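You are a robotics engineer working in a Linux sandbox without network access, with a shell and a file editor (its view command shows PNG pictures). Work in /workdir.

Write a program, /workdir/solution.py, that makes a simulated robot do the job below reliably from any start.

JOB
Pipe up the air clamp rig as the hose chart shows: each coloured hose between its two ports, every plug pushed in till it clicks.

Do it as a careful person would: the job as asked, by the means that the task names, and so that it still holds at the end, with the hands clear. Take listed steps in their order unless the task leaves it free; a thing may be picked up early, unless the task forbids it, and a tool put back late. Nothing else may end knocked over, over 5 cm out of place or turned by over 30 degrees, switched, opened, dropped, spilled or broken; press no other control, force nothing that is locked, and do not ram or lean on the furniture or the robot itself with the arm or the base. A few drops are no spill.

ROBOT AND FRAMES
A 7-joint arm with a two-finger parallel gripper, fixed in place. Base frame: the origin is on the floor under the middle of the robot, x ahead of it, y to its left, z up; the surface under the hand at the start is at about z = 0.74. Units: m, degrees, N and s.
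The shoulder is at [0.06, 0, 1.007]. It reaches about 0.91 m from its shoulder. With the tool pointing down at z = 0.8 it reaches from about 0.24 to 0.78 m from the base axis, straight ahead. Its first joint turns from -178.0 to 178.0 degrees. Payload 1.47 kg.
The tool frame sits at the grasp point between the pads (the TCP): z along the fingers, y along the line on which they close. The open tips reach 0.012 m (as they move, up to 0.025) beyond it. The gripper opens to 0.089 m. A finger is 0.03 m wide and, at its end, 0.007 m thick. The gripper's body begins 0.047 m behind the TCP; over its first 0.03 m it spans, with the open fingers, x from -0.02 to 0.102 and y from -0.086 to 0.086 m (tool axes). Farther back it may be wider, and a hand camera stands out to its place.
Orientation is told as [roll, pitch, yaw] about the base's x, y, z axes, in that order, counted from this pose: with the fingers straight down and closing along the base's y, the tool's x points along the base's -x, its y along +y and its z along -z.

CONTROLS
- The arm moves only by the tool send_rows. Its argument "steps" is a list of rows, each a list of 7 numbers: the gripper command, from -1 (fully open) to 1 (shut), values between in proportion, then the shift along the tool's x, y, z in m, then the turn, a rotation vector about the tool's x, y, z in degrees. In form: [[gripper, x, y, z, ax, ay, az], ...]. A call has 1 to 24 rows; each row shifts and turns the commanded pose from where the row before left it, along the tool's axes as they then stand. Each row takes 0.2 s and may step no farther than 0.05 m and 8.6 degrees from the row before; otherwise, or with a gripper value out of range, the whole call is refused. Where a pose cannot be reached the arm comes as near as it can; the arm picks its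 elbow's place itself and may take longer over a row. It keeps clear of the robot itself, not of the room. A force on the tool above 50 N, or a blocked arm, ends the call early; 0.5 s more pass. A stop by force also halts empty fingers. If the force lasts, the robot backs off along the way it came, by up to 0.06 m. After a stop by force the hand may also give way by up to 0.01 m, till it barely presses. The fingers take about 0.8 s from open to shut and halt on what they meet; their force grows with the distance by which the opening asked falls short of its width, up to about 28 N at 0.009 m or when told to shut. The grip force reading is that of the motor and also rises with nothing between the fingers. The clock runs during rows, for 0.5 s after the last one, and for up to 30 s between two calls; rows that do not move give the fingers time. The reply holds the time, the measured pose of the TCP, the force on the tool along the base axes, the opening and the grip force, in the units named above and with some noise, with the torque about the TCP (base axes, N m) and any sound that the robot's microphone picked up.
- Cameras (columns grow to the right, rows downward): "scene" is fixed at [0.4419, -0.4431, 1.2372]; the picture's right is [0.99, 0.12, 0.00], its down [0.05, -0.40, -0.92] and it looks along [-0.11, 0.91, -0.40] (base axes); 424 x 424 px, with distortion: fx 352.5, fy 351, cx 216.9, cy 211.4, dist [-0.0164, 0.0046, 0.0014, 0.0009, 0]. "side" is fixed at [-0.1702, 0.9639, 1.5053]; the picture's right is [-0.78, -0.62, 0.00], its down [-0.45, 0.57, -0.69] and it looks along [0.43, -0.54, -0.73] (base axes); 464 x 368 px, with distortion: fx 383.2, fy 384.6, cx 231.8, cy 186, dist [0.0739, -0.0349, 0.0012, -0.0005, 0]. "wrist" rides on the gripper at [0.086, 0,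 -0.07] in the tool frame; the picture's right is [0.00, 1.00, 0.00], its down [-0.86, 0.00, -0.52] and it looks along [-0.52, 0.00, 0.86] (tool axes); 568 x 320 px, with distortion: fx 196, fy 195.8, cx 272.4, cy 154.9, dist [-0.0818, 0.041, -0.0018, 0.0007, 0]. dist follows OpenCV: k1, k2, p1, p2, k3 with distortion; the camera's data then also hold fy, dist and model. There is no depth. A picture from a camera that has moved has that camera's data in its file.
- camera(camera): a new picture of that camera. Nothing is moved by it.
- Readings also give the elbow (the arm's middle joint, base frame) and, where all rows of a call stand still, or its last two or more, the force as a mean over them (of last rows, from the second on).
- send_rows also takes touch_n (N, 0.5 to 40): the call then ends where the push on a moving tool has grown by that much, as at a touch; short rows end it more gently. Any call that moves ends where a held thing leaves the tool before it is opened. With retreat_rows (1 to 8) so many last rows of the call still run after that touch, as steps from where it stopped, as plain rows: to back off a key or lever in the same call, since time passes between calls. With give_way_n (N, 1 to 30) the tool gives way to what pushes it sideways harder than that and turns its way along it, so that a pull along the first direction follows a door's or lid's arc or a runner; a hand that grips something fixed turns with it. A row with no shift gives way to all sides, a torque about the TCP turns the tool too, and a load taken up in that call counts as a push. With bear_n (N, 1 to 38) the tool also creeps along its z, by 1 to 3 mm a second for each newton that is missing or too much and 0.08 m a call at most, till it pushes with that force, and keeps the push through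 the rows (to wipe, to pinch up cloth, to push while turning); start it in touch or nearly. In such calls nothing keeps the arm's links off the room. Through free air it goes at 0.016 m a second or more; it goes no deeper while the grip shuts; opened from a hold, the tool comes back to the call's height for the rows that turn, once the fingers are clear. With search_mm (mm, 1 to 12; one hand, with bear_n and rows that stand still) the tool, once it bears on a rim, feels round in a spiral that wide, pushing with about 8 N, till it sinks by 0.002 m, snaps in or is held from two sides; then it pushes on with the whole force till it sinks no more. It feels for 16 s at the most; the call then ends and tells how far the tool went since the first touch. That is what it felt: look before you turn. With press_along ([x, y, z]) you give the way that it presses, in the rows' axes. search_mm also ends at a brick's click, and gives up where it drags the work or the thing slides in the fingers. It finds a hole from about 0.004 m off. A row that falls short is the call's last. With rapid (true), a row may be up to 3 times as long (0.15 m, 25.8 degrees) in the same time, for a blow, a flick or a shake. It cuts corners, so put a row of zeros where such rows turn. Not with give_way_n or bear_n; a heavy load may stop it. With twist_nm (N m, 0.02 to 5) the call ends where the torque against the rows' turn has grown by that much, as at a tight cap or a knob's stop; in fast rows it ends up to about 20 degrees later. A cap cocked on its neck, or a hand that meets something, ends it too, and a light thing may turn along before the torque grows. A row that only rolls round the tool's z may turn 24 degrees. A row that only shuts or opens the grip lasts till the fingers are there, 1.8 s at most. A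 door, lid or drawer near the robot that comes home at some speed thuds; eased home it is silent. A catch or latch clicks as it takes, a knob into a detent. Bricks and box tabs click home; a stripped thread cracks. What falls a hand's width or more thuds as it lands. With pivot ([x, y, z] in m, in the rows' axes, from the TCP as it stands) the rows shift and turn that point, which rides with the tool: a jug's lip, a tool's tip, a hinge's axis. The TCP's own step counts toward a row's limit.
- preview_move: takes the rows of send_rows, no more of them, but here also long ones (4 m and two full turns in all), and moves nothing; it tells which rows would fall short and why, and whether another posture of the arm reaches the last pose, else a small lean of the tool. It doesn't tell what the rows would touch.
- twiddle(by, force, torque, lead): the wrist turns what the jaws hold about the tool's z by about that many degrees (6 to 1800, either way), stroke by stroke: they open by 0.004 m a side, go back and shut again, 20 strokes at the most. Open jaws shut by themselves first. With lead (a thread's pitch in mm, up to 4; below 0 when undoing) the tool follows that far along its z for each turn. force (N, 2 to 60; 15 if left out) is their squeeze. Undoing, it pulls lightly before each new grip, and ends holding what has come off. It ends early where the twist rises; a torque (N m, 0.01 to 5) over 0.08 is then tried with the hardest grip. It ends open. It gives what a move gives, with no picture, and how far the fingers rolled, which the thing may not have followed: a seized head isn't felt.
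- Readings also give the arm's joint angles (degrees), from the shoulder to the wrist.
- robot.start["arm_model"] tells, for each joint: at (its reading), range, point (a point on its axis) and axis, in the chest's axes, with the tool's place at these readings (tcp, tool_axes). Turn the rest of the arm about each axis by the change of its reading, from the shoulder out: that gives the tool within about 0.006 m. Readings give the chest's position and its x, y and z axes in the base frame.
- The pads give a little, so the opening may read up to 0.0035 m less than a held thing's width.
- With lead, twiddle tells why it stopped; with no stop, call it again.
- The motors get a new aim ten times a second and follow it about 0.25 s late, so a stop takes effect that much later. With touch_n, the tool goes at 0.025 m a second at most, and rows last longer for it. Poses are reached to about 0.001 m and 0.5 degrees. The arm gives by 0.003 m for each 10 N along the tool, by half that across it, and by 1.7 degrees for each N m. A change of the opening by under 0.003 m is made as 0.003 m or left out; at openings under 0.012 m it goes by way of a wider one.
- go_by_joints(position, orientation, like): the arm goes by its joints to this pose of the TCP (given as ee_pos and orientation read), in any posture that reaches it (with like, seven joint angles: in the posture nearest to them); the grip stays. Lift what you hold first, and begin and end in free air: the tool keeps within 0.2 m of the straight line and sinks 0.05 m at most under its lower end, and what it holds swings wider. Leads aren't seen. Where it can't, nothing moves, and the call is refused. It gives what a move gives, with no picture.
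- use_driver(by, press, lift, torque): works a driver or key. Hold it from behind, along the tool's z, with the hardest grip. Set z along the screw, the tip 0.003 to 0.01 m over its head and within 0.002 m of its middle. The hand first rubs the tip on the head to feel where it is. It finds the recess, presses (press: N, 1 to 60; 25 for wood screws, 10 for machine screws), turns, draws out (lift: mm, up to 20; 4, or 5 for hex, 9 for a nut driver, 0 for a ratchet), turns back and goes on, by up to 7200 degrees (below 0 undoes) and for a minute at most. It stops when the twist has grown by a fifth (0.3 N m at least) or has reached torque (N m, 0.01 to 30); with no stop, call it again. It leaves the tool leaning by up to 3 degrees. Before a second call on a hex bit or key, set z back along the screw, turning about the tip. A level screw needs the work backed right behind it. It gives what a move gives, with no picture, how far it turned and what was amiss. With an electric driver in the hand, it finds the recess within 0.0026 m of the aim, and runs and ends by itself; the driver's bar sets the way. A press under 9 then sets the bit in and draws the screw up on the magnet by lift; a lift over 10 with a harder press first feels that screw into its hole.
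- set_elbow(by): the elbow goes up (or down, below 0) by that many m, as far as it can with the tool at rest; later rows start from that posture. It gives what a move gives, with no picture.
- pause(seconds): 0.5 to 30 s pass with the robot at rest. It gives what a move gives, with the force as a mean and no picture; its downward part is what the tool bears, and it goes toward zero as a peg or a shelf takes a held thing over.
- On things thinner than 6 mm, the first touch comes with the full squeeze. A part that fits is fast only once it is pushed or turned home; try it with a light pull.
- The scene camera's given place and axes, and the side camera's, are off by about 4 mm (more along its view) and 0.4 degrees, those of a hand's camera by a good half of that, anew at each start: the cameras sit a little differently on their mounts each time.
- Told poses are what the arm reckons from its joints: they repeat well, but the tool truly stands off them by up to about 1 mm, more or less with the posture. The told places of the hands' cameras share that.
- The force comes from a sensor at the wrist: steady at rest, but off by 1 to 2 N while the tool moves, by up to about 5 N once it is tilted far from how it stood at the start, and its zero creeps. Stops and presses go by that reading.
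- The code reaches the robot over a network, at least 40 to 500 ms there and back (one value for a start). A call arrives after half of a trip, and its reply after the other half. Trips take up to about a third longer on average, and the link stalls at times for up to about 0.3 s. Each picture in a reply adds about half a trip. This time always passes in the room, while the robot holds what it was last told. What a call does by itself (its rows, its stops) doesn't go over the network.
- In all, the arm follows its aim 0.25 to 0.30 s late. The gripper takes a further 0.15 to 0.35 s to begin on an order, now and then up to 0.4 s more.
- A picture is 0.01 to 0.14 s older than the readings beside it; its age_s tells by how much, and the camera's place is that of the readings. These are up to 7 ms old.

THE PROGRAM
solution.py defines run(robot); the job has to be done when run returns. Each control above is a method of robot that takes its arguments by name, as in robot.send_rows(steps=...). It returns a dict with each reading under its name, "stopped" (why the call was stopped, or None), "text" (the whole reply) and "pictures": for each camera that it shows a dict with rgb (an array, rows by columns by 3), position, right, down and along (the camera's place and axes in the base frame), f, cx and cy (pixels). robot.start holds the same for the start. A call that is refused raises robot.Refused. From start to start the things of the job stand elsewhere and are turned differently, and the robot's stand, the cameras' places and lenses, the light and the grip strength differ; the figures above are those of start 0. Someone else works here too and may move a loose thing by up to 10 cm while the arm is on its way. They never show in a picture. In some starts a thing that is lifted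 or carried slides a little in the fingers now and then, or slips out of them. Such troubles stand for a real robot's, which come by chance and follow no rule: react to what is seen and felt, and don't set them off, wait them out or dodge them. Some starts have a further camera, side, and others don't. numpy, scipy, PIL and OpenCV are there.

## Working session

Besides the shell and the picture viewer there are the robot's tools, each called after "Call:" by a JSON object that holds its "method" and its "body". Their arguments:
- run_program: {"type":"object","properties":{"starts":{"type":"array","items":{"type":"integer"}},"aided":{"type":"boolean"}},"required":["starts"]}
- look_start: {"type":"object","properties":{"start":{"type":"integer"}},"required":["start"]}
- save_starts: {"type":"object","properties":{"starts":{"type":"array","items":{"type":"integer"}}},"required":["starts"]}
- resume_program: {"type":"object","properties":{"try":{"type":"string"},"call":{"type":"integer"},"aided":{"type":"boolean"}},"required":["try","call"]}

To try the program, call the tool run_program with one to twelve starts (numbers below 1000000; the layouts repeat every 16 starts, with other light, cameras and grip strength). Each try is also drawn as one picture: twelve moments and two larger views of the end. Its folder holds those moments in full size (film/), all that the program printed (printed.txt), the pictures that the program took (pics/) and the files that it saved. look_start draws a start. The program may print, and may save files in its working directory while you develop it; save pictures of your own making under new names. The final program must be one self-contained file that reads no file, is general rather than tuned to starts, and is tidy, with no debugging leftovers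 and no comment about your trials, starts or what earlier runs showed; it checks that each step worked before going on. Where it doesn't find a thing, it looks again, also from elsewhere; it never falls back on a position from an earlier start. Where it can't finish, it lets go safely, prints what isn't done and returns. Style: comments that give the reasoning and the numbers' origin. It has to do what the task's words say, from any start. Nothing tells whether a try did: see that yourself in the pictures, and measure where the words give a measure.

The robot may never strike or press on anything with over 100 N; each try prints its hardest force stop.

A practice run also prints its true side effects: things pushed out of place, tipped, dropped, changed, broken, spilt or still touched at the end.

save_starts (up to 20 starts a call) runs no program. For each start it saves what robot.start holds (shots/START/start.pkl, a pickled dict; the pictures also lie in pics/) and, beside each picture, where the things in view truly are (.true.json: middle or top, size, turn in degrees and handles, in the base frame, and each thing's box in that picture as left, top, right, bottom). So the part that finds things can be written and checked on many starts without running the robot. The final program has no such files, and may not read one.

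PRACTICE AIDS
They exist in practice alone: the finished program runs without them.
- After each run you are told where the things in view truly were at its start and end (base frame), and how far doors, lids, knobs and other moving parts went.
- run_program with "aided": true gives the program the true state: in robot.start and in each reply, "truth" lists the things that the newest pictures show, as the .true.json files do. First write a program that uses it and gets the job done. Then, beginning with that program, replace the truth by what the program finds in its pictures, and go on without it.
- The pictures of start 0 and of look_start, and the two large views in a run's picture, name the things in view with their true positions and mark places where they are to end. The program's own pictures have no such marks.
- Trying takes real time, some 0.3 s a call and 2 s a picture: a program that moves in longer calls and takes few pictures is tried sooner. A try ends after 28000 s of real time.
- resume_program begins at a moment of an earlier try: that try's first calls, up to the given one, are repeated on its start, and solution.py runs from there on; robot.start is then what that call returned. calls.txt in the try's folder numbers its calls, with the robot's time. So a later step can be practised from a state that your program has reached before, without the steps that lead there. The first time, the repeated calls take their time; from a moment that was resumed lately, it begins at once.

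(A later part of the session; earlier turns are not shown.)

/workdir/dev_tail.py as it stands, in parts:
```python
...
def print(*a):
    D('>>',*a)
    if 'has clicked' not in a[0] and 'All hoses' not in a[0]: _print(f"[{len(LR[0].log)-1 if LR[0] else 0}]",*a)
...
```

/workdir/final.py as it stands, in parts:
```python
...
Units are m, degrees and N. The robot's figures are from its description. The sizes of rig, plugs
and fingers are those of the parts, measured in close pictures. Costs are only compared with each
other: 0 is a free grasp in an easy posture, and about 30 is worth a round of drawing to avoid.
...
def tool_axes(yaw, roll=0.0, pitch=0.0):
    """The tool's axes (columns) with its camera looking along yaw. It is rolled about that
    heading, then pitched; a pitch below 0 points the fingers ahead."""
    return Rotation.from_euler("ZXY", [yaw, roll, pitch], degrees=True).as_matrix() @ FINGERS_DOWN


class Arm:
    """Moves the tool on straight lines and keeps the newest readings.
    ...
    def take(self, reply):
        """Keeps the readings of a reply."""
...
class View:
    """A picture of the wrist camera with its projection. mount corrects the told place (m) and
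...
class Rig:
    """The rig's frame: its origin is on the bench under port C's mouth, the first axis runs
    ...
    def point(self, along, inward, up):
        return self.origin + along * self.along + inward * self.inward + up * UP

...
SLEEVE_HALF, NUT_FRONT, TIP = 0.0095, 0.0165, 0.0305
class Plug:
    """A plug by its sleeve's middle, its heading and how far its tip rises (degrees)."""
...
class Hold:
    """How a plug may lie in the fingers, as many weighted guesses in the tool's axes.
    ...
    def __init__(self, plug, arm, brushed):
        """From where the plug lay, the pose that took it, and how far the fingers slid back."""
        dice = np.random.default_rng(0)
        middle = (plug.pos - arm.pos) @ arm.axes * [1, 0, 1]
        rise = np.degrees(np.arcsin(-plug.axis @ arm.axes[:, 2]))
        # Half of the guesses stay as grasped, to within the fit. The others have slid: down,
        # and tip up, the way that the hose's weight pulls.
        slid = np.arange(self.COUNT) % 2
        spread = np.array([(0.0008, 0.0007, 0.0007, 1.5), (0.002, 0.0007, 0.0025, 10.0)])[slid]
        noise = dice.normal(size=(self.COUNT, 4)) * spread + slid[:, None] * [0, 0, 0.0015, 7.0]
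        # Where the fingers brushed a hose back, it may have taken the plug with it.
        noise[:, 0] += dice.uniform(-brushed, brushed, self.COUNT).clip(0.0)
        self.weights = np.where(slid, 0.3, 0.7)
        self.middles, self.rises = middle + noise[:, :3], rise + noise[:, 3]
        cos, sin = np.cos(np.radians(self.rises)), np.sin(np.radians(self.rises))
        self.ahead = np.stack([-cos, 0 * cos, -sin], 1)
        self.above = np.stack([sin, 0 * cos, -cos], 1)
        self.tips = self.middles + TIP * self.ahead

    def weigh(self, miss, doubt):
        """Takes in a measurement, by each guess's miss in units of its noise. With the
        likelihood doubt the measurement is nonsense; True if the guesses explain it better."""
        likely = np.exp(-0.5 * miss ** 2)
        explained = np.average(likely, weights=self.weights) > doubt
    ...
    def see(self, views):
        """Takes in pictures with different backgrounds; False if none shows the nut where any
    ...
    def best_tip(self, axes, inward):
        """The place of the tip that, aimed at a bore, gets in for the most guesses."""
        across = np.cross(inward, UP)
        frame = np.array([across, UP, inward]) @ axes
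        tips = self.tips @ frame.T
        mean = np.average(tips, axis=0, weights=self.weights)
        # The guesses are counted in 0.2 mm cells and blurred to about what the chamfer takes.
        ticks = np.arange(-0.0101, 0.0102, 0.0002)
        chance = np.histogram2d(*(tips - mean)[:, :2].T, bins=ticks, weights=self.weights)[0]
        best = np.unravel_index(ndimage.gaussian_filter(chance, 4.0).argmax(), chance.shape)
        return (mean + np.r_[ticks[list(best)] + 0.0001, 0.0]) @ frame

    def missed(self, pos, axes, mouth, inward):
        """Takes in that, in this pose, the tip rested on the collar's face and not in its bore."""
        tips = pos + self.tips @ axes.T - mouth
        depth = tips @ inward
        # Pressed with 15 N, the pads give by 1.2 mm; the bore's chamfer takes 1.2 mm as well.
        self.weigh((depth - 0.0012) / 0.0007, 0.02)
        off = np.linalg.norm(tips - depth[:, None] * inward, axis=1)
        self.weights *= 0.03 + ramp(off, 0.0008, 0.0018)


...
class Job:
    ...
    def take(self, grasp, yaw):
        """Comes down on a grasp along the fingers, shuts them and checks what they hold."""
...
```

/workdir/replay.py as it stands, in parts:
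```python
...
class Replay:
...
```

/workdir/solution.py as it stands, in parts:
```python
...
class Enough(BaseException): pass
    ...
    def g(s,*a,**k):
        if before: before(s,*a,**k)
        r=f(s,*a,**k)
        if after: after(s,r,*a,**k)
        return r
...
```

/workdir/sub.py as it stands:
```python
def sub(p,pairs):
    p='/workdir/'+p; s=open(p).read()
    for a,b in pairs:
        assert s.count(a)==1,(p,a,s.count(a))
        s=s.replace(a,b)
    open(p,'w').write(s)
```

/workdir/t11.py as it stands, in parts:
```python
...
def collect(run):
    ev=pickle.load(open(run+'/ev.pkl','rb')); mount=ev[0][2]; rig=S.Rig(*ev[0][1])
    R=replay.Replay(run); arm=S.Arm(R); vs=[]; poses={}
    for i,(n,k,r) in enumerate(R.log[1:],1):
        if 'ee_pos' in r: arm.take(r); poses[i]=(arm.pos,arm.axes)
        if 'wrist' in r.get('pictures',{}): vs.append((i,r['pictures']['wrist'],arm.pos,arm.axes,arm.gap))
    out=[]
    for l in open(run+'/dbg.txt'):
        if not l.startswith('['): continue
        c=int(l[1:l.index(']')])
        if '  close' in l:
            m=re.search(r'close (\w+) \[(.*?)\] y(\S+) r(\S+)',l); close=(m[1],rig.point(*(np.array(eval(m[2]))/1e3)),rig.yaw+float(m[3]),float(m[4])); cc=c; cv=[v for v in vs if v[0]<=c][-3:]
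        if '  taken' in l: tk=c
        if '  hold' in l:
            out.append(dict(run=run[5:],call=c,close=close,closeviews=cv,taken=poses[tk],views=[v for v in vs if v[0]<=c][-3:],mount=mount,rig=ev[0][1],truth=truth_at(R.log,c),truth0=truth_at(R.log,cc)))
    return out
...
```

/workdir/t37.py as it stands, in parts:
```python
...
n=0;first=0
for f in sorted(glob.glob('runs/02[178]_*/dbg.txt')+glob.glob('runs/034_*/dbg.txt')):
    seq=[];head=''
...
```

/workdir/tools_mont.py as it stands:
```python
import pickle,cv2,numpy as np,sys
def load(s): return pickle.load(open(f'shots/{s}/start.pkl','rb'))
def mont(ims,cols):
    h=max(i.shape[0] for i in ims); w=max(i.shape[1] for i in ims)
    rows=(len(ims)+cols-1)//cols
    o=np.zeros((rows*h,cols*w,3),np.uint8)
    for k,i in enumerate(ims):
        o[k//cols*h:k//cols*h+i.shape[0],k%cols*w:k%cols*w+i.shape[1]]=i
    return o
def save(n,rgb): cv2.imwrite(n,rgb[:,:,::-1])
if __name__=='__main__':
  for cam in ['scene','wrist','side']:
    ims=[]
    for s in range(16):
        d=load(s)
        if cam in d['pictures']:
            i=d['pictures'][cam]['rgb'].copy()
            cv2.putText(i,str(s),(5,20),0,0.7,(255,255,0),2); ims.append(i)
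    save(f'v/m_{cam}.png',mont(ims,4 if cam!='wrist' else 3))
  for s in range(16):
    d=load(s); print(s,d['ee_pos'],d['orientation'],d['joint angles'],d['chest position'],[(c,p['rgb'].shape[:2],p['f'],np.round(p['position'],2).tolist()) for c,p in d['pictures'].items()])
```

```bash
cd /workdir && cat > t38.py <<'E'
import numpy as np,final as S,types,copy
rng=np.random.default_rng(1)
axes=S.tool_axes(0.0); inward=np.array([1.,0,0]); mouth=np.zeros(3)
def make():
    h=S.Hold.__new__(S.Hold); N=h.COUNT; slid=rng.random(N)<0.1
    h.tips=np.array([-0.035,0,0.018])+rng.normal(size=(N,3))*np.where(slid[:,None],[0.0012,0.00045,0.0015],[0.0005,0.00045,0.0005]); h.weights=np.full(N,1/N); return h
def aims(mode):
    h=make(); out=[]
    if mode[0]=='once': h.tips=h.tips+rng.normal(size=h.tips.shape)*[0,1,1]*np.where(rng.random((h.COUNT,1))<mode[2],mode[1],0.0003)
    for k in range(10):
        t=h.best_tip(axes,inward); out.append((t-[-0.035,0,0.018])[1:]*1e3)
        if mode[0]=='each': h.tips=h.tips+rng.normal(size=h.tips.shape)*[0,1,1]*mode[1]
        h.missed(mouth-axes@t+0.0012*inward,axes,mouth,inward)
    return np.array(out)
for mode in [('none',),('each',0.0005),('each',0.0008),('once',0.0015,0.2),('once',0.0015,1.0),('once',0.002,0.2)]:
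    a=aims(mode); res=[]
    for R in (0.9,1.2,1.6):
      for sd in (1.0,1.8):
        e=rng.normal(size=(20000,2))*sd; d=np.linalg.norm(e[:,None]-a,axis=2)<R; m=~d[:,0]
        res.append('%.2f/%.2f'%(d[m,:4].any(1).mean(),d[m].any(1).mean()))
    print(mode,res); print('    ',' '.join('(%.1f,%.1f)'%tuple(x) for x in a))
E
python3 t38.py
```

```text
('none',) ['0.34/0.75', '0.17/0.42', '0.45/0.84', '0.23/0.51', '0.52/0.91', '0.30/0.60']
     (-0.0,-0.0) (0.0,-0.0) (0.0,1.4) (-0.0,-1.5) (-1.0,-0.0) (1.1,-0.0) (0.1,-2.8) (0.1,2.9) (0.5,1.3) (0.5,-1.3)
('each', 0.0005) ['0.48/0.83', '0.22/0.51', '0.59/0.94', '0.30/0.64', '0.69/0.97', '0.37/0.72']
     (-0.0,-0.0) (-0.0,0.8) (-0.0,-1.2) (1.6,0.0) (-1.4,0.0) (0.3,1.8) (-0.2,-2.0) (-1.8,1.5) (-2.2,-1.3) (1.5,-0.5)
('each', 0.0008) ['0.47/0.74', '0.23/0.47', '0.63/0.90', '0.32/0.60', '0.72/0.96', '0.40/0.69']
     (-0.0,0.0) (0.0,1.2) (0.0,-1.1) (-1.8,-0.1) (1.5,0.1) (0.5,-2.1) (0.1,1.9) (-1.7,0.1) (2.4,0.5) (-0.3,-1.9)
('once', 0.0015, 0.2) ['0.48/0.80', '0.23/0.56', '0.60/0.97', '0.30/0.72', '0.69/0.99', '0.37/0.80']
     (0.0,0.0) (-0.0,0.8) (-0.0,-1.3) (1.6,-0.1) (-1.6,-0.0) (-0.0,2.4) (1.0,-2.5) (-1.6,-1.9) (-1.9,1.6) (1.9,1.8)
('once', 0.0015, 1.0) ['0.43/0.66', '0.26/0.55', '0.63/0.98', '0.36/0.76', '0.76/0.99', '0.49/0.83']
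     (-0.0,0.0) (0.6,1.6) (-1.3,-1.1) (1.4,-1.1) (-1.6,1.2) (2.2,0.7) (-0.0,-2.5) (-0.7,2.9) (-2.8,-0.2) (1.7,2.8)
('once', 0.002, 0.2) ['0.49/0.73', '0.23/0.53', '0.61/0.96', '0.30/0.73', '0.70/0.99', '0.38/0.82']
     (-0.0,0.0) (-0.0,0.8) (-0.0,-1.3) (1.6,0.1) (-1.7,-0.1) (-0.0,2.5) (0.8,-2.7) (-1.7,-2.4) (-2.1,1.7) (2.2,1.9)
```

```bash
cd /workdir && python3 - <<'E'
from sub import sub
sub('src/55_hand.py',[('''        self.tips = self.middles + TIP * self.ahead
''','''        self.tips = self.middles + TIP * self.ahead
        # The bore is only known to 0.3 mm, and at times to 1.5, as the arm stands off its own
        # readings. To a touch that is as if the tip lay elsewhere, so misses widen the search.
        astray = dice.choice([0.0003, 0.0015], (self.COUNT, 1), p=[0.8, 0.2]) * [0, 1, 1]
        self.felt_tips = self.tips + astray * dice.normal(size=(self.COUNT, 3))
'''),('tips = self.tips @ frame.T','tips = self.felt_tips @ frame.T'),('tips = pos + self.tips @ axes.T - mouth','tips = pos + self.felt_tips @ axes.T - mouth')])
E
cat src/[0-9]*.py > final.py
cat > t39.py <<'E'
# re-derive the first aim and the search on real held plugs, old against new
import sys,re,numpy as np,pickle,importlib.util,glob,replay,types
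def load(name,text):
    m=types.ModuleType(name); exec(text,m.__dict__); return m
new=load('new',open('final.py').read()); old=load('old',''.join(open(f).read() for f in sorted(glob.glob('src_028/[0-9]*.py'))))
run='runs/034_start71'; ev=pickle.load(open(run+'/ev.pkl','rb')); cal=[e for e in ev if e[0]=='calib'][-1]; R=replay.Replay(run)
L=open(run+'/dbg.txt').read().split('\n')
for j,l in enumerate(L):
    if 'hold True' not in l: continue
    c=int(l[1:l.index(']')]); close=[x for x in L[:j] if ' close ' in x][-1]; tk=int(re.match(r'\[(\d+)',[x for x in L[:j] if 'taken' in x][-1])[1])
    m=re.search(r'close (\w+) \[(.*?)\] y(\S+) r(\S+)',close); out=[]
    for S in (old,new):
        rig=S.Rig(*cal[1]); arm=S.Arm(R); arm.take(R.log[tk][2]); plug=S.Plug(m[1],rig.point(*np.array(m[2].split(','),float)/1e3),rig.yaw+float(m[3]),float(m[4]))
        h=S.Hold(plug,arm,0.0); vs=[]
        for i in range(tk,c+1):
            r=R.log[i][2]
            if 'ee_pos' in r: arm.take(r)
            if 'wrist' in r.get('pictures',{}): vs.append(S.View(r['pictures']['wrist'],arm,cal[2]))
        h.see(vs); seq=[]
        for k in range(8 if c==228 else 1):
            t=h.best_tip(arm.axes,rig.inward); seq.append('(%.1f,%.1f)'%tuple(t[1:]*1e3)); h.missed(rig.ports[1]-arm.axes@t+0.0012*rig.inward,arm.axes,rig.ports[1],rig.inward)
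        out.append(' '.join(seq))
    print(c,' | '.join(out))
E
python3 t39.py
```

```text
66 (0.3,18.8) | (0.3,18.8)
118 (-0.0,22.5) | (-0.0,22.5)
173 (-0.0,18.3) | (-0.0,18.3)
228 (0.3,18.3) (0.3,19.3) (0.3,17.0) (-0.6,18.4) (1.2,18.3) (0.2,20.2) (0.2,16.0) (-0.8,17.3) | (0.3,18.3) (0.3,19.5) (0.3,17.0) (-1.3,18.3) (1.9,18.2) (-0.6,20.5) (-0.4,15.7) (1.9,19.9)
344 (0.3,19.5) | (0.3,19.5)
398 (-0.2,18.6) | (-0.3,18.6)
497 (-0.0,19.4) | (-0.0,19.4)
554 (0.2,18.4) | (0.2,18.4)
653 (0.2,18.3) | (0.2,18.3)
713 (0.0,17.8) | (0.0,17.8)
801 (0.4,20.1) | (0.6,20.2)
948 (-0.2,19.6) | (-0.2,19.6)
```

View /workdir/runs/034_start60/film.png

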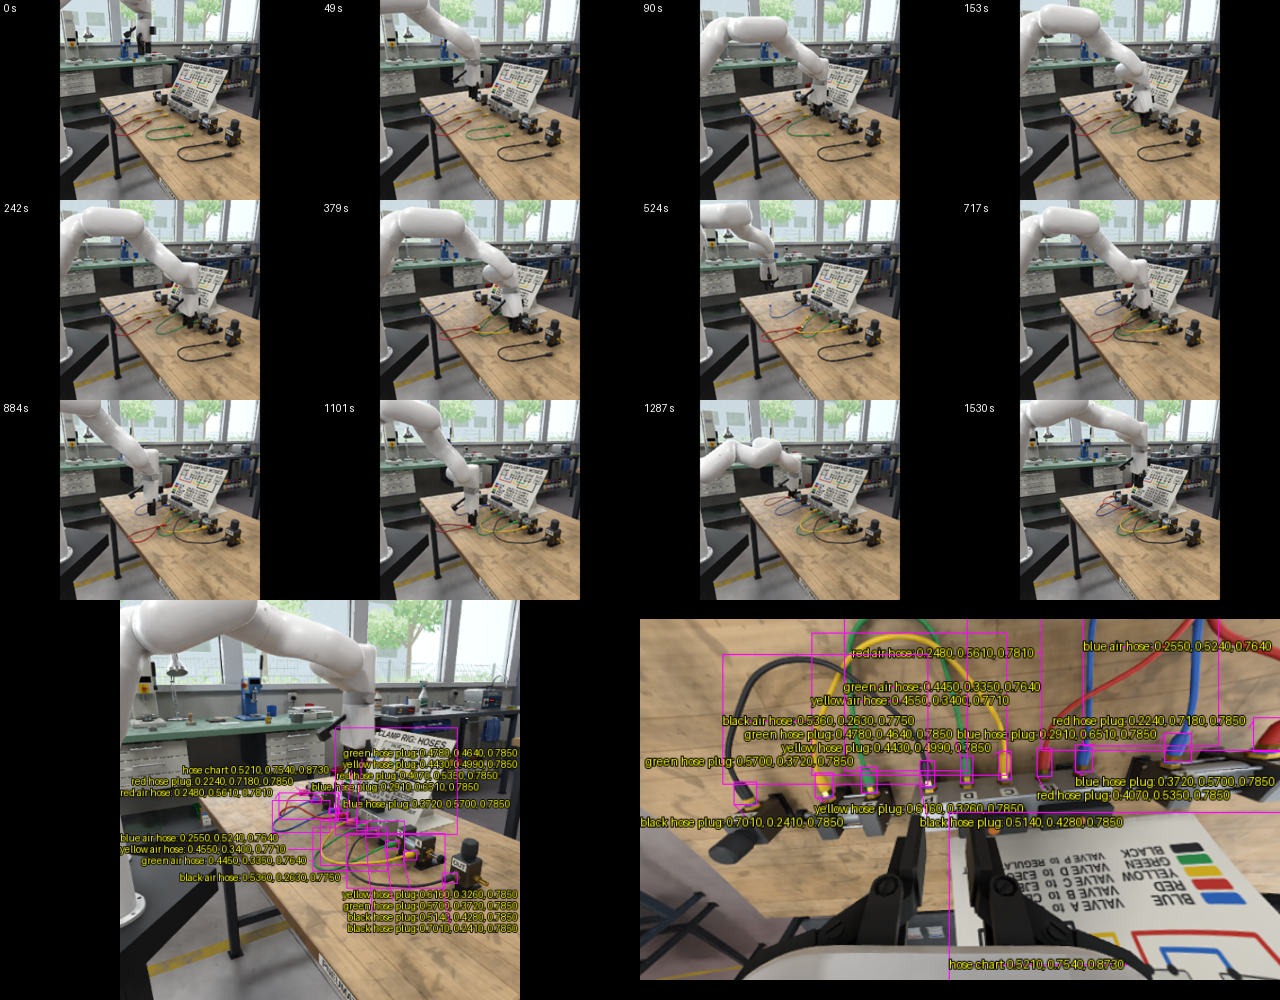

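```bash
cd /workdir && python3 - <<'E'
import glob,cv2,numpy as np
from tools_mont import *
fs=sorted(glob.glob('runs/034_start60/pics/*_wrist.png'),key=lambda f:int(f.split('/')[-1].split('_')[0]))[-10:]
import json
fs=sorted(fs,key=lambda f:json.load(open(f[:-3]+'json'))['position'][0])[:4]
save('v/a.png',mont([cv2.imread(f)[:,:,::-1] for f in fs],2))
E
```

```text
(no output)
```

View /workdir/v/a.png

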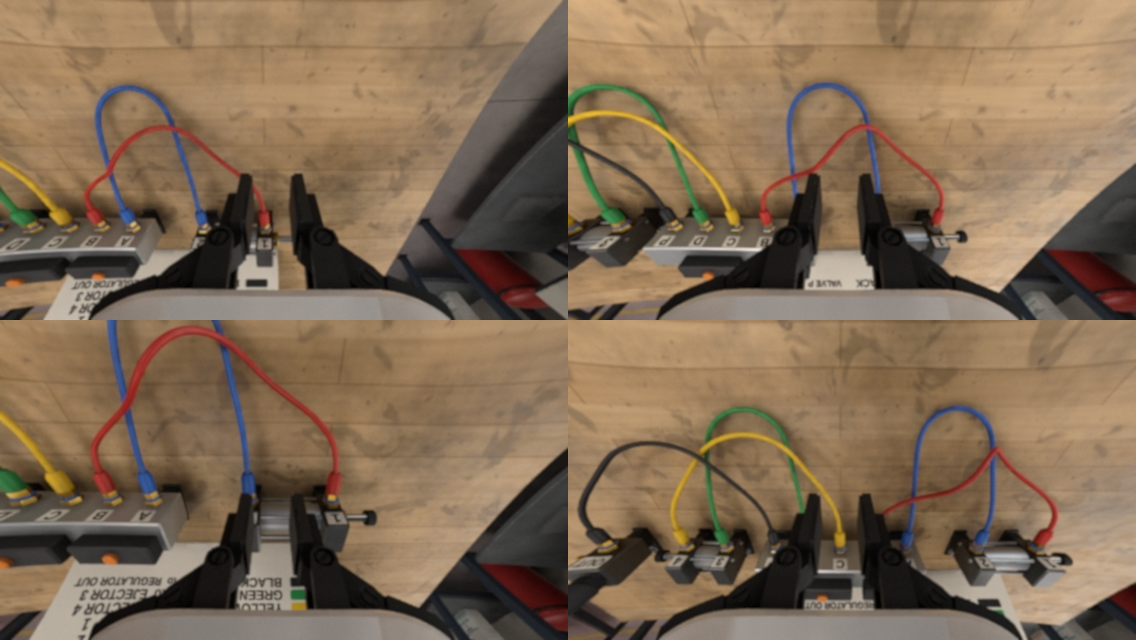

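```bash
cd /workdir && rm -rf src_034 && cp -r src src_034 && cat src/[0-9]*.py > solution.py && python3 -c "import solution; print('ok')" && awk 'length>100' solution.py; grep -cE "open\(|pickle|MAXROUNDS" solution.py; md5sum solution.py
```

```text
ok
0
c356ed9bae0aae5aaa2d2cbc008d1263  solution.py
```

Call:
{"method": "run_program", "body": {"starts": [64,65,66,67,68,69,70,72]}}

```text
start 64: the program ran to its end; ended at 1081 s after 718 calls; force stops 0; side effects: none; picture: runs/035_start64/film.png
truly, at the start (base frame, m): blue air hose middle [0.053, 0.676, 0.744]; blue hose plug middle [0.126, 0.78, 0.747], turned -56.0 degrees; blue hose plug middle [0.177, 0.704, 0.747], turned -56.0 degrees; red air hose middle [0.179, 0.514, 0.744]; red hose plug middle [0.247, 0.621, 0.747], turned -54.0 degrees; red hose plug middle [0.302, 0.547, 0.747], turned -54.0 degrees; yellow air hose middle [0.266, 0.458, 0.744]; yellow hose plug middle [0.367, 0.544, 0.747], turned -80.0 degrees; yellow hose plug middle [0.383, 0.453, 0.747], turned -80.0 degrees; green air hose middle [0.498, 0.302, 0.744]; green hose plug middle [0.478, 0.428, 0.747], turned -12.0 degrees; green hose plug middle [0.569, 0.408, 0.747], turned -11.0 degrees; black air hose middle [0.552, 0.223, 0.746]; black hose plug middle [0.604, 0.332, 0.748], turned -47.0 degrees; black hose plug middle [0.661, 0.288, 0.747], turned -40.0 degrees
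truly, at the end (base frame, m): blue air hose middle [0.249, 0.529, 0.766]; blue hose plug middle [0.291, 0.651, 0.785], turned -45.0 degrees; blue hose plug middle [0.372, 0.57, 0.785], turned -45.0 degrees; red air hose middle [0.244, 0.556, 0.767]; red hose plug middle [0.224, 0.718, 0.785], turned -44.0 degrees; red hose plug middle [0.407, 0.535, 0.785], turned -46.0 degrees; yellow air hose middle [0.466, 0.334, 0.767]; yellow hose plug middle [0.443, 0.499, 0.785], turned -45.0 degrees; yellow hose plug middle [0.615, 0.326, 0.785], turned -47.0 degrees; green air hose middle [0.439, 0.338, 0.768]; green hose plug middle [0.478, 0.463, 0.785], turned -44.0 degrees; green hose plug middle [0.569, 0.371, 0.785], turned -45.0 degrees; black air hose middle [0.535, 0.267, 0.768]; black hose plug middle [0.513, 0.428, 0.785], turned -44.0 degrees; black hose plug middle [0.7, 0.241, 0.785], turned -47.0 degrees; hose chart middle [0.507, 0.732, 0.873], turned -60.0 degrees
The green hose has clicked into VALVE D.
The green hose has clicked into EJECTOR 3.
The black hose has clicked into REGULATOR OUT.
The black hose has clicked into VALVE P.
The yellow hose has clicked into EJECTOR 4.
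The yellow hose has clicked into VALVE C.
The red hose has clicked into CLAMP 1.
The red hose has clicked into VALVE B.
The blue hose has clicked into VALVE A.
The blue hose has clicked into CLAMP 2.
All hoses are piped up as the chart shows.

start 65: the program ran to its end; ended at 2004 s after 1263 calls; force stops 0; side effects: none; picture: runs/035_start65/film.png
truly, at the start (base frame, m): blue air hose middle [0.098, 0.618, 0.744]; blue hose plug middle [0.168, 0.724, 0.747], turned -55.0 degrees; blue hose plug middle [0.221, 0.649, 0.747], turned -55.0 degrees; red air hose middle [0.251, 0.294, 0.745]; red hose plug middle [0.228, 0.42, 0.747], turned -10.0 degrees; red hose plug middle [0.321, 0.4, 0.748], turned -12.0 degrees; yellow air hose middle [0.333, 0.407, 0.744]; yellow hose plug middle [0.363, 0.531, 0.747], turned -35.0 degrees; yellow hose plug middle [0.439, 0.478, 0.747], turned -35.0 degrees; green air hose middle [0.427, 0.323, 0.744]; green hose plug middle [0.519, 0.412, 0.747], turned -67.0 degrees; green hose plug middle [0.554, 0.327, 0.747], turned -67.0 degrees; black air hose middle [0.404, 0.137, 0.744]; black hose plug middle [0.509, 0.208, 0.747], turned -77.0 degrees; black hose plug middle [0.53, 0.119, 0.747], turned -77.0 degrees
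truly, at the end (base frame, m): blue air hose middle [0.251, 0.528, 0.764]; blue hose plug middle [0.291, 0.651, 0.785], turned -45.0 degrees; blue hose plug middle [0.372, 0.57, 0.785], turned -45.0 degrees; red air hose middle [0.244, 0.555, 0.769]; red hose plug middle [0.224, 0.718, 0.785], turned -43.0 degrees; red hose plug middle [0.407, 0.535, 0.785], turned -47.0 degrees; yellow air hose middle [0.455, 0.339, 0.771]; yellow hose plug middle [0.443, 0.499, 0.785], turned -44.0 degrees; yellow hose plug middle [0.615, 0.326, 0.785], turned -47.0 degrees; green air hose middle [0.444, 0.336, 0.763]; green hose plug middle [0.478, 0.464, 0.785], turned -45.0 degrees; green hose plug middle [0.57, 0.372, 0.785], turned -45.0 degrees; black air hose middle [0.536, 0.262, 0.774]; black hose plug middle [0.513, 0.427, 0.785], turned -44.0 degrees; black hose plug middle [0.7, 0.241, 0.785], turned -45.0 degrees; hose chart middle [0.578, 0.651, 0.873], turned -51.0 degrees
The yellow hose has clicked into EJECTOR 4.
The yellow hose has clicked into VALVE C.
Trying again: no click at CLAMP 1.
The red hose has clicked into CLAMP 1.
The red hose has clicked into VALVE B.
The green hose has clicked into EJECTOR 3.
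The green hose has clicked into VALVE D.
The black hose has clicked into VALVE P.
The black hose has clicked into REGULATOR OUT.
The blue hose has clicked into VALVE A.
Trying again: the hose has caught on something.
The blue hose has clicked into CLAMP 2.
All hoses are piped up as the chart shows.

start 66: the program ran to its end; ended at 1238 s after 826 calls; force stops 0; side effects: none; picture: runs/035_start66/film.png
truly, at the start (base frame, m): blue air hose middle [0.143, 0.638, 0.744]; blue hose plug middle [0.117, 0.762, 0.747], turned -9.0 degrees; blue hose plug middle [0.207, 0.747, 0.747], turned -9.0 degrees; red air hose middle [0.233, 0.533, 0.744]; red hose plug middle [0.267, 0.655, 0.747], turned -37.0 degrees; red hose plug middle [0.341, 0.599, 0.747], turned -37.0 degrees; yellow air hose middle [0.439, 0.287, 0.746]; yellow hose plug middle [0.467, 0.407, 0.747], turned -35.0 degrees; yellow hose plug middle [0.539, 0.366, 0.747], turned -32.0 degrees; green air hose middle [0.391, 0.228, 0.744]; green hose plug middle [0.465, 0.328, 0.747], turned -59.0 degrees; green hose plug middle [0.517, 0.255, 0.747], turned -57.0 degrees; black air hose middle [0.492, 0.176, 0.746]; black hose plug middle [0.513, 0.301, 0.748], turned -32.0 degrees; black hose plug middle [0.609, 0.241, 0.747], turned -43.0 degrees
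truly, at the end (base frame, m): blue air hose middle [0.25, 0.528, 0.766]; blue hose plug middle [0.291, 0.651, 0.785], turned -45.0 degrees; blue hose plug middle [0.372, 0.57, 0.785], turned -45.0 degrees; red air hose middle [0.245, 0.556, 0.766]; red hose plug middle [0.224, 0.718, 0.785], turned -44.0 degrees; red hose plug middle [0.407, 0.535, 0.785], turned -46.0 degrees; yellow air hose middle [0.45, 0.348, 0.776]; yellow hose plug middle [0.443, 0.499, 0.785], turned -43.0 degrees; yellow hose plug middle [0.615, 0.326, 0.785], turned -47.0 degrees; green air hose middle [0.446, 0.334, 0.765]; green hose plug middle [0.478, 0.464, 0.785], turned -45.0 degrees; green hose plug middle [0.57, 0.372, 0.785], turned -45.0 degrees; black air hose middle [0.535, 0.264, 0.773]; black hose plug middle [0.514, 0.428, 0.785], turned -43.0 degrees; black hose plug middle [0.7, 0.241, 0.785], turned -47.0 degrees; hose chart middle [0.558, 0.677, 0.873], turned -47.0 degrees
The red hose has clicked into CLAMP 1.
The red hose has clicked into VALVE B.
The yellow hose has clicked into EJECTOR 4.
The yellow hose has clicked into VALVE C.
The black hose has clicked into REGULATOR OUT.
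Trying again: something is under the fingers.
The black hose has clicked into VALVE P.
The green hose has clicked into VALVE D.
Trying again: the plug has shifted in the fingers.
The green plug is not in EJECTOR 3.
The green hose has clicked into EJECTOR 3.
The blue hose has clicked into VALVE A.
The blue hose has clicked into CLAMP 2.
All hoses are piped up as the chart shows.

start 67: the program ran to its end; ended at 1099 s after 776 calls; force stops 0; side effects: none; picture: runs/035_start67/film.png
truly, at the start (base frame, m): blue air hose middle [0.155, 0.616, 0.744]; blue hose plug middle [0.194, 0.737, 0.747], turned -39.0 degrees; blue hose plug middle [0.266, 0.679, 0.747], turned -39.0 degrees; red air hose middle [0.238, 0.478, 0.744]; red hose plug middle [0.265, 0.602, 0.747], turned -33.0 degrees; red hose plug middle [0.342, 0.552, 0.747], turned -33.0 degrees; yellow air hose middle [0.293, 0.377, 0.744]; yellow hose plug middle [0.377, 0.475, 0.747], turned -61.0 degrees; yellow hose plug middle [0.418, 0.39, 0.747], turned -62.0 degrees; green air hose middle [0.33, 0.232, 0.744]; green hose plug middle [0.423, 0.302, 0.747], turned -76.0 degrees; green hose plug middle [0.46, 0.238, 0.747], turned -69.0 degrees; black air hose middle [0.512, 0.074, 0.744]; black hose plug middle [0.536, 0.199, 0.747], turned -32.0 degrees; black hose plug middle [0.614, 0.15, 0.747], turned -32.0 degrees
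truly, at the end (base frame, m): blue air hose middle [0.25, 0.528, 0.764]; blue hose plug middle [0.29, 0.651, 0.785], turned -45.0 degrees; blue hose plug middle [0.372, 0.57, 0.785], turned -45.0 degrees; red air hose middle [0.244, 0.555, 0.773]; red hose plug middle [0.224, 0.718, 0.785], turned -43.0 degrees; red hose plug middle [0.407, 0.535, 0.785], turned -46.0 degrees; yellow air hose middle [0.456, 0.34, 0.769]; yellow hose plug middle [0.443, 0.499, 0.785], turned -44.0 degrees; yellow hose plug middle [0.616, 0.326, 0.785], turned -45.0 degrees; green air hose middle [0.444, 0.336, 0.764]; green hose plug middle [0.478, 0.464, 0.785], turned -45.0 degrees; green hose plug middle [0.57, 0.372, 0.785], turned -45.0 degrees; black air hose middle [0.536, 0.264, 0.77]; black hose plug middle [0.514, 0.428, 0.785], turned -44.0 degrees; black hose plug middle [0.7, 0.241, 0.785], turned -47.0 degrees; hose chart middle [0.665, 0.58, 0.873], turned -56.0 degrees
The red hose has clicked into CLAMP 1.
The red hose has clicked into VALVE B.
The green hose has clicked into VALVE D.
Trying again: no click at EJECTOR 3.
The green hose has clicked into EJECTOR 3.
The black hose has clicked into REGULATOR OUT.
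The black hose has clicked into VALVE P.
The blue hose has clicked into VALVE A.
The blue hose has clicked into CLAMP 2.
The yellow hose has clicked into VALVE C.
The yellow hose has clicked into EJECTOR 4.
All hoses are piped up as the chart shows.

start 68: the program ran to its end; ended at 1633 s after 950 calls; force stops 0; side effects: none; picture: runs/035_start68/film.png
truly, at the start (base frame, m): blue air hose middle [0.252, 0.534, 0.744]; blue hose plug middle [0.23, 0.659, 0.747], turned -11.0 degrees; blue hose plug middle [0.32, 0.641, 0.747], turned -11.0 degrees; red air hose middle [0.183, 0.384, 0.744]; red hose plug middle [0.222, 0.504, 0.748], turned -39.0 degrees; red hose plug middle [0.294, 0.447, 0.747], turned -39.0 degrees; yellow air hose middle [0.394, 0.283, 0.744]; yellow hose plug middle [0.441, 0.402, 0.747], turned -42.0 degrees; yellow hose plug middle [0.508, 0.339, 0.747], turned -43.0 degrees; green air hose middle [0.37, 0.32, 0.746]; green hose plug middle [0.406, 0.441, 0.747], turned -38.0 degrees; green hose plug middle [0.479, 0.386, 0.747], turned -39.0 degrees; black air hose middle [0.569, 0.121, 0.744]; black hose plug middle [0.546, 0.245, 0.747], turned -11.0 degrees; black hose plug middle [0.636, 0.229, 0.747], turned -11.0 degrees
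truly, at the end (base frame, m): blue air hose middle [0.248, 0.531, 0.764]; blue hose plug middle [0.291, 0.651, 0.785], turned -45.0 degrees; blue hose plug middle [0.372, 0.57, 0.785], turned -45.0 degrees; red air hose middle [0.245, 0.555, 0.769]; red hose plug middle [0.223, 0.718, 0.785], turned -45.0 degrees; red hose plug middle [0.407, 0.535, 0.785], turned -46.0 degrees; yellow air hose middle [0.456, 0.34, 0.764]; yellow hose plug middle [0.443, 0.499, 0.785], turned -44.0 degrees; yellow hose plug middle [0.615, 0.325, 0.785], turned -47.0 degrees; green air hose middle [0.443, 0.335, 0.77]; green hose plug middle [0.478, 0.464, 0.785], turned -45.0 degrees; green hose plug middle [0.57, 0.372, 0.785], turned -45.0 degrees; black air hose middle [0.536, 0.264, 0.769]; black hose plug middle [0.514, 0.428, 0.785], turned -43.0 degrees; black hose plug middle [0.7, 0.241, 0.785], turned -47.0 degrees; hose chart middle [0.565, 0.673, 0.873], turned -48.0 degrees
The black hose has clicked into REGULATOR OUT.
The black hose has clicked into VALVE P.
The yellow hose has clicked into VALVE C.
The yellow hose has clicked into EJECTOR 4.
The blue hose has clicked into CLAMP 2.
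The red hose has clicked into VALVE B.
Trying again: the hose has caught on something.
The blue hose has clicked into VALVE A.
The red hose has clicked into CLAMP 1.
The green hose has clicked into EJECTOR 3.
The green hose has clicked into VALVE D.
All hoses are piped up as the chart shows.

start 69: the program ran to its end; ended at 1163 s after 762 calls; force stops 0; side effects: none; picture: runs/035_start69/film.png
truly, at the start (base frame, m): blue air hose middle [0.19, 0.561, 0.744]; blue hose plug middle [0.246, 0.674, 0.747], turned -47.0 degrees; blue hose plug middle [0.308, 0.607, 0.747], turned -47.0 degrees; red air hose middle [0.236, 0.386, 0.744]; red hose plug middle [0.306, 0.491, 0.747], turned -55.0 degrees; red hose plug middle [0.36, 0.416, 0.747], turned -54.0 degrees; yellow air hose middle [0.309, 0.407, 0.746]; yellow hose plug middle [0.394, 0.496, 0.747], turned -65.0 degrees; yellow hose plug middle [0.429, 0.434, 0.747], turned -56.0 degrees; green air hose middle [0.374, 0.304, 0.744]; green hose plug middle [0.487, 0.345, 0.747], turned -92.0 degrees; green hose plug middle [0.496, 0.284, 0.747], turned -79.0 degrees; black air hose middle [0.448, 0.113, 0.744]; black hose plug middle [0.521, 0.217, 0.747], turned -56.0 degrees; black hose plug middle [0.572, 0.14, 0.747], turned -56.0 degrees
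truly, at the end (base frame, m): blue air hose middle [0.25, 0.529, 0.764]; blue hose plug middle [0.291, 0.651, 0.785], turned -45.0 degrees; blue hose plug middle [0.372, 0.57, 0.785], turned -45.0 degrees; red air hose middle [0.244, 0.555, 0.772]; red hose plug middle [0.224, 0.718, 0.785], turned -44.0 degrees; red hose plug middle [0.407, 0.534, 0.785], turned -45.0 degrees; yellow air hose middle [0.455, 0.34, 0.773]; yellow hose plug middle [0.443, 0.499, 0.785], turned -45.0 degrees; yellow hose plug middle [0.616, 0.326, 0.785], turned -46.0 degrees; green air hose middle [0.443, 0.336, 0.763]; green hose plug middle [0.478, 0.464, 0.785], turned -45.0 degrees; green hose plug middle [0.57, 0.372, 0.785], turned -45.0 degrees; black air hose middle [0.536, 0.264, 0.771]; black hose plug middle [0.514, 0.428, 0.785], turned -44.0 degrees; black hose plug middle [0.7, 0.241, 0.785], turned -46.0 degrees; hose chart middle [0.659, 0.593, 0.873], turned -49.0 degrees
The blue hose has clicked into CLAMP 2.
The blue hose has clicked into VALVE A.
The green hose has clicked into VALVE D.
The black hose has clicked into REGULATOR OUT.
The black hose has clicked into VALVE P.
The green hose has clicked into EJECTOR 3.
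Trying again: the hose has caught on something.
The yellow hose has clicked into EJECTOR 4.
Trying again: no click at VALVE C.
The yellow hose has clicked into VALVE C.
The red hose has clicked into CLAMP 1.
The red hose has clicked into VALVE B.
All hoses are piped up as the chart shows.

start 70: the program ran to its end; ended at 1360 s after 833 calls; force stops 0; side effects: none; picture: runs/035_start70/film.png
truly, at the start (base frame, m): blue air hose middle [0.097, 0.667, 0.744]; blue hose plug middle [0.165, 0.774, 0.747], turned -54.0 degrees; blue hose plug middle [0.22, 0.7, 0.747], turned -54.0 degrees; red air hose middle [0.237, 0.338, 0.744]; red hose plug middle [0.282, 0.455, 0.747], turned -42.0 degrees; red hose plug middle [0.351, 0.396, 0.748], turned -43.0 degrees; yellow air hose middle [0.374, 0.364, 0.744]; yellow hose plug middle [0.355, 0.49, 0.747], turned -13.0 degrees; yellow hose plug middle [0.445, 0.469, 0.747], turned -13.0 degrees; green air hose middle [0.409, 0.284, 0.746]; green hose plug middle [0.479, 0.384, 0.748], turned -56.0 degrees; green hose plug middle [0.529, 0.325, 0.747], turned -51.0 degrees; black air hose middle [0.494, 0.066, 0.744]; black hose plug middle [0.493, 0.192, 0.747], turned -21.0 degrees; black hose plug middle [0.579, 0.16, 0.747], turned -21.0 degrees
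truly, at the end (base frame, m): blue air hose middle [0.25, 0.528, 0.766]; blue hose plug middle [0.291, 0.651, 0.785], turned -45.0 degrees; blue hose plug middle [0.372, 0.57, 0.785], turned -45.0 degrees; red air hose middle [0.244, 0.556, 0.766]; red hose plug middle [0.224, 0.718, 0.785], turned -43.0 degrees; red hose plug middle [0.407, 0.535, 0.785], turned -47.0 degrees; yellow air hose middle [0.455, 0.339, 0.775]; yellow hose plug middle [0.443, 0.499, 0.785], turned -44.0 degrees; yellow hose plug middle [0.615, 0.326, 0.785], turned -47.0 degrees; green air hose middle [0.442, 0.337, 0.764]; green hose plug middle [0.478, 0.464, 0.785], turned -45.0 degrees; green hose plug middle [0.57, 0.372, 0.785], turned -45.0 degrees; black air hose middle [0.536, 0.264, 0.772]; black hose plug middle [0.514, 0.428, 0.785], turned -44.0 degrees; black hose plug middle [0.7, 0.241, 0.785], turned -47.0 degrees; hose chart middle [0.651, 0.596, 0.873], turned -53.0 degrees
The yellow hose has clicked into VALVE C.
The black hose has clicked into REGULATOR OUT.
The red hose has clicked into CLAMP 1.
The black hose has clicked into VALVE P.
Trying again: the plug has shifted in the fingers.
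The red plug is not in VALVE B.
The yellow hose has clicked into EJECTOR 4.
The red hose has clicked into VALVE B.
The green hose has clicked into VALVE D.
The green hose has clicked into EJECTOR 3.
The blue hose has clicked into VALVE A.
Trying again: the hose has caught on something.
The blue hose has clicked into CLAMP 2.
All hoses are piped up as the chart shows.

start 72: the program ran to its end; ended at 1199 s after 756 calls; force stops 0; side effects: none; picture: runs/035_start72/film.png
truly, at the start (base frame, m): blue air hose middle [0.06, 0.709, 0.744]; blue hose plug middle [0.167, 0.778, 0.747], turned -78.0 degrees; blue hose plug middle [0.186, 0.688, 0.747], turned -78.0 degrees; red air hose middle [0.138, 0.498, 0.744]; red hose plug middle [0.237, 0.577, 0.747], turned -73.0 degrees; red hose plug middle [0.264, 0.49, 0.747], turned -72.0 degrees; yellow air hose middle [0.364, 0.318, 0.744]; yellow hose plug middle [0.336, 0.441, 0.747], turned -9.0 degrees; yellow hose plug middle [0.427, 0.429, 0.747], turned -9.0 degrees; green air hose middle [0.343, 0.212, 0.746]; green hose plug middle [0.389, 0.33, 0.748], turned -42.0 degrees; green hose plug middle [0.462, 0.262, 0.747], turned -49.0 degrees; black air hose middle [0.564, 0.118, 0.744]; black hose plug middle [0.594, 0.241, 0.747], turned -35.0 degrees; black hose plug middle [0.67, 0.189, 0.747], turned -35.0 degrees
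truly, at the end (base frame, m): blue air hose middle [0.25, 0.529, 0.765]; blue hose plug middle [0.291, 0.651, 0.785], turned -45.0 degrees; blue hose plug middle [0.372, 0.57, 0.785], turned -45.0 degrees; red air hose middle [0.245, 0.556, 0.766]; red hose plug middle [0.224, 0.718, 0.785], turned -43.0 degrees; red hose plug middle [0.407, 0.535, 0.785], turned -46.0 degrees; yellow air hose middle [0.456, 0.342, 0.765]; yellow hose plug middle [0.443, 0.499, 0.785], turned -44.0 degrees; yellow hose plug middle [0.616, 0.326, 0.785], turned -45.0 degrees; green air hose middle [0.458, 0.325, 0.767]; green hose plug middle [0.478, 0.464, 0.785], turned -44.0 degrees; green hose plug middle [0.57, 0.372, 0.785], turned -44.0 degrees; black air hose middle [0.536, 0.267, 0.767]; black hose plug middle [0.514, 0.428, 0.785], turned -44.0 degrees; black hose plug middle [0.7, 0.241, 0.785], turned -47.0 degrees
The red hose has clicked into CLAMP 1.
The red hose has clicked into VALVE B.
The black hose has clicked into REGULATOR OUT.
The black hose has clicked into VALVE P.
The green hose has clicked into VALVE D.
The green hose has clicked into EJECTOR 3.
The blue hose has clicked into VALVE A.
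The blue hose has clicked into CLAMP 2.
The yellow hose has clicked into VALVE C.
The yellow hose has clicked into EJECTOR 4.
All hoses are piped up as the chart shows.
```

```bash
cd /workdir && md5sum solution.py && python3 - <<'E'
import re
L=[l.split() for l in open('runs/035_start65/calls.txt')]
cams=[(int(l[0]),float(l[1])) for l in L if l[3]=='camera']
groups=[[cams[0]]]
for a,b in zip(cams,cams[1:]):
    if b[0]-a[0]<=4: groups[-1].append(b)
    else: groups.append([b])
print(' '.join(f"{int(g[0][1])}s:{len(g)}" for g in groups))
E
```

```text
c356ed9bae0aae5aaa2d2cbc008d1263  solution.py
3s:21 83s:3 112s:3 145s:13 195s:3 227s:10 271s:3 297s:3 335s:10 399s:13 450s:3 481s:10 518s:3 537s:3 592s:10 631s:3 656s:3 710s:13 760s:3 786s:13 838s:3 867s:13 925s:3 956s:10 1010s:10 1072s:10 1124s:10 1180s:10 1230s:10 1281s:10 1334s:10 1386s:10 1439s:10 1495s:10 1548s:10 1603s:10 1657s:10 1708s:10 1761s:10 1819s:10 1874s:10 1912s:3 1932s:3 1975s:10
```

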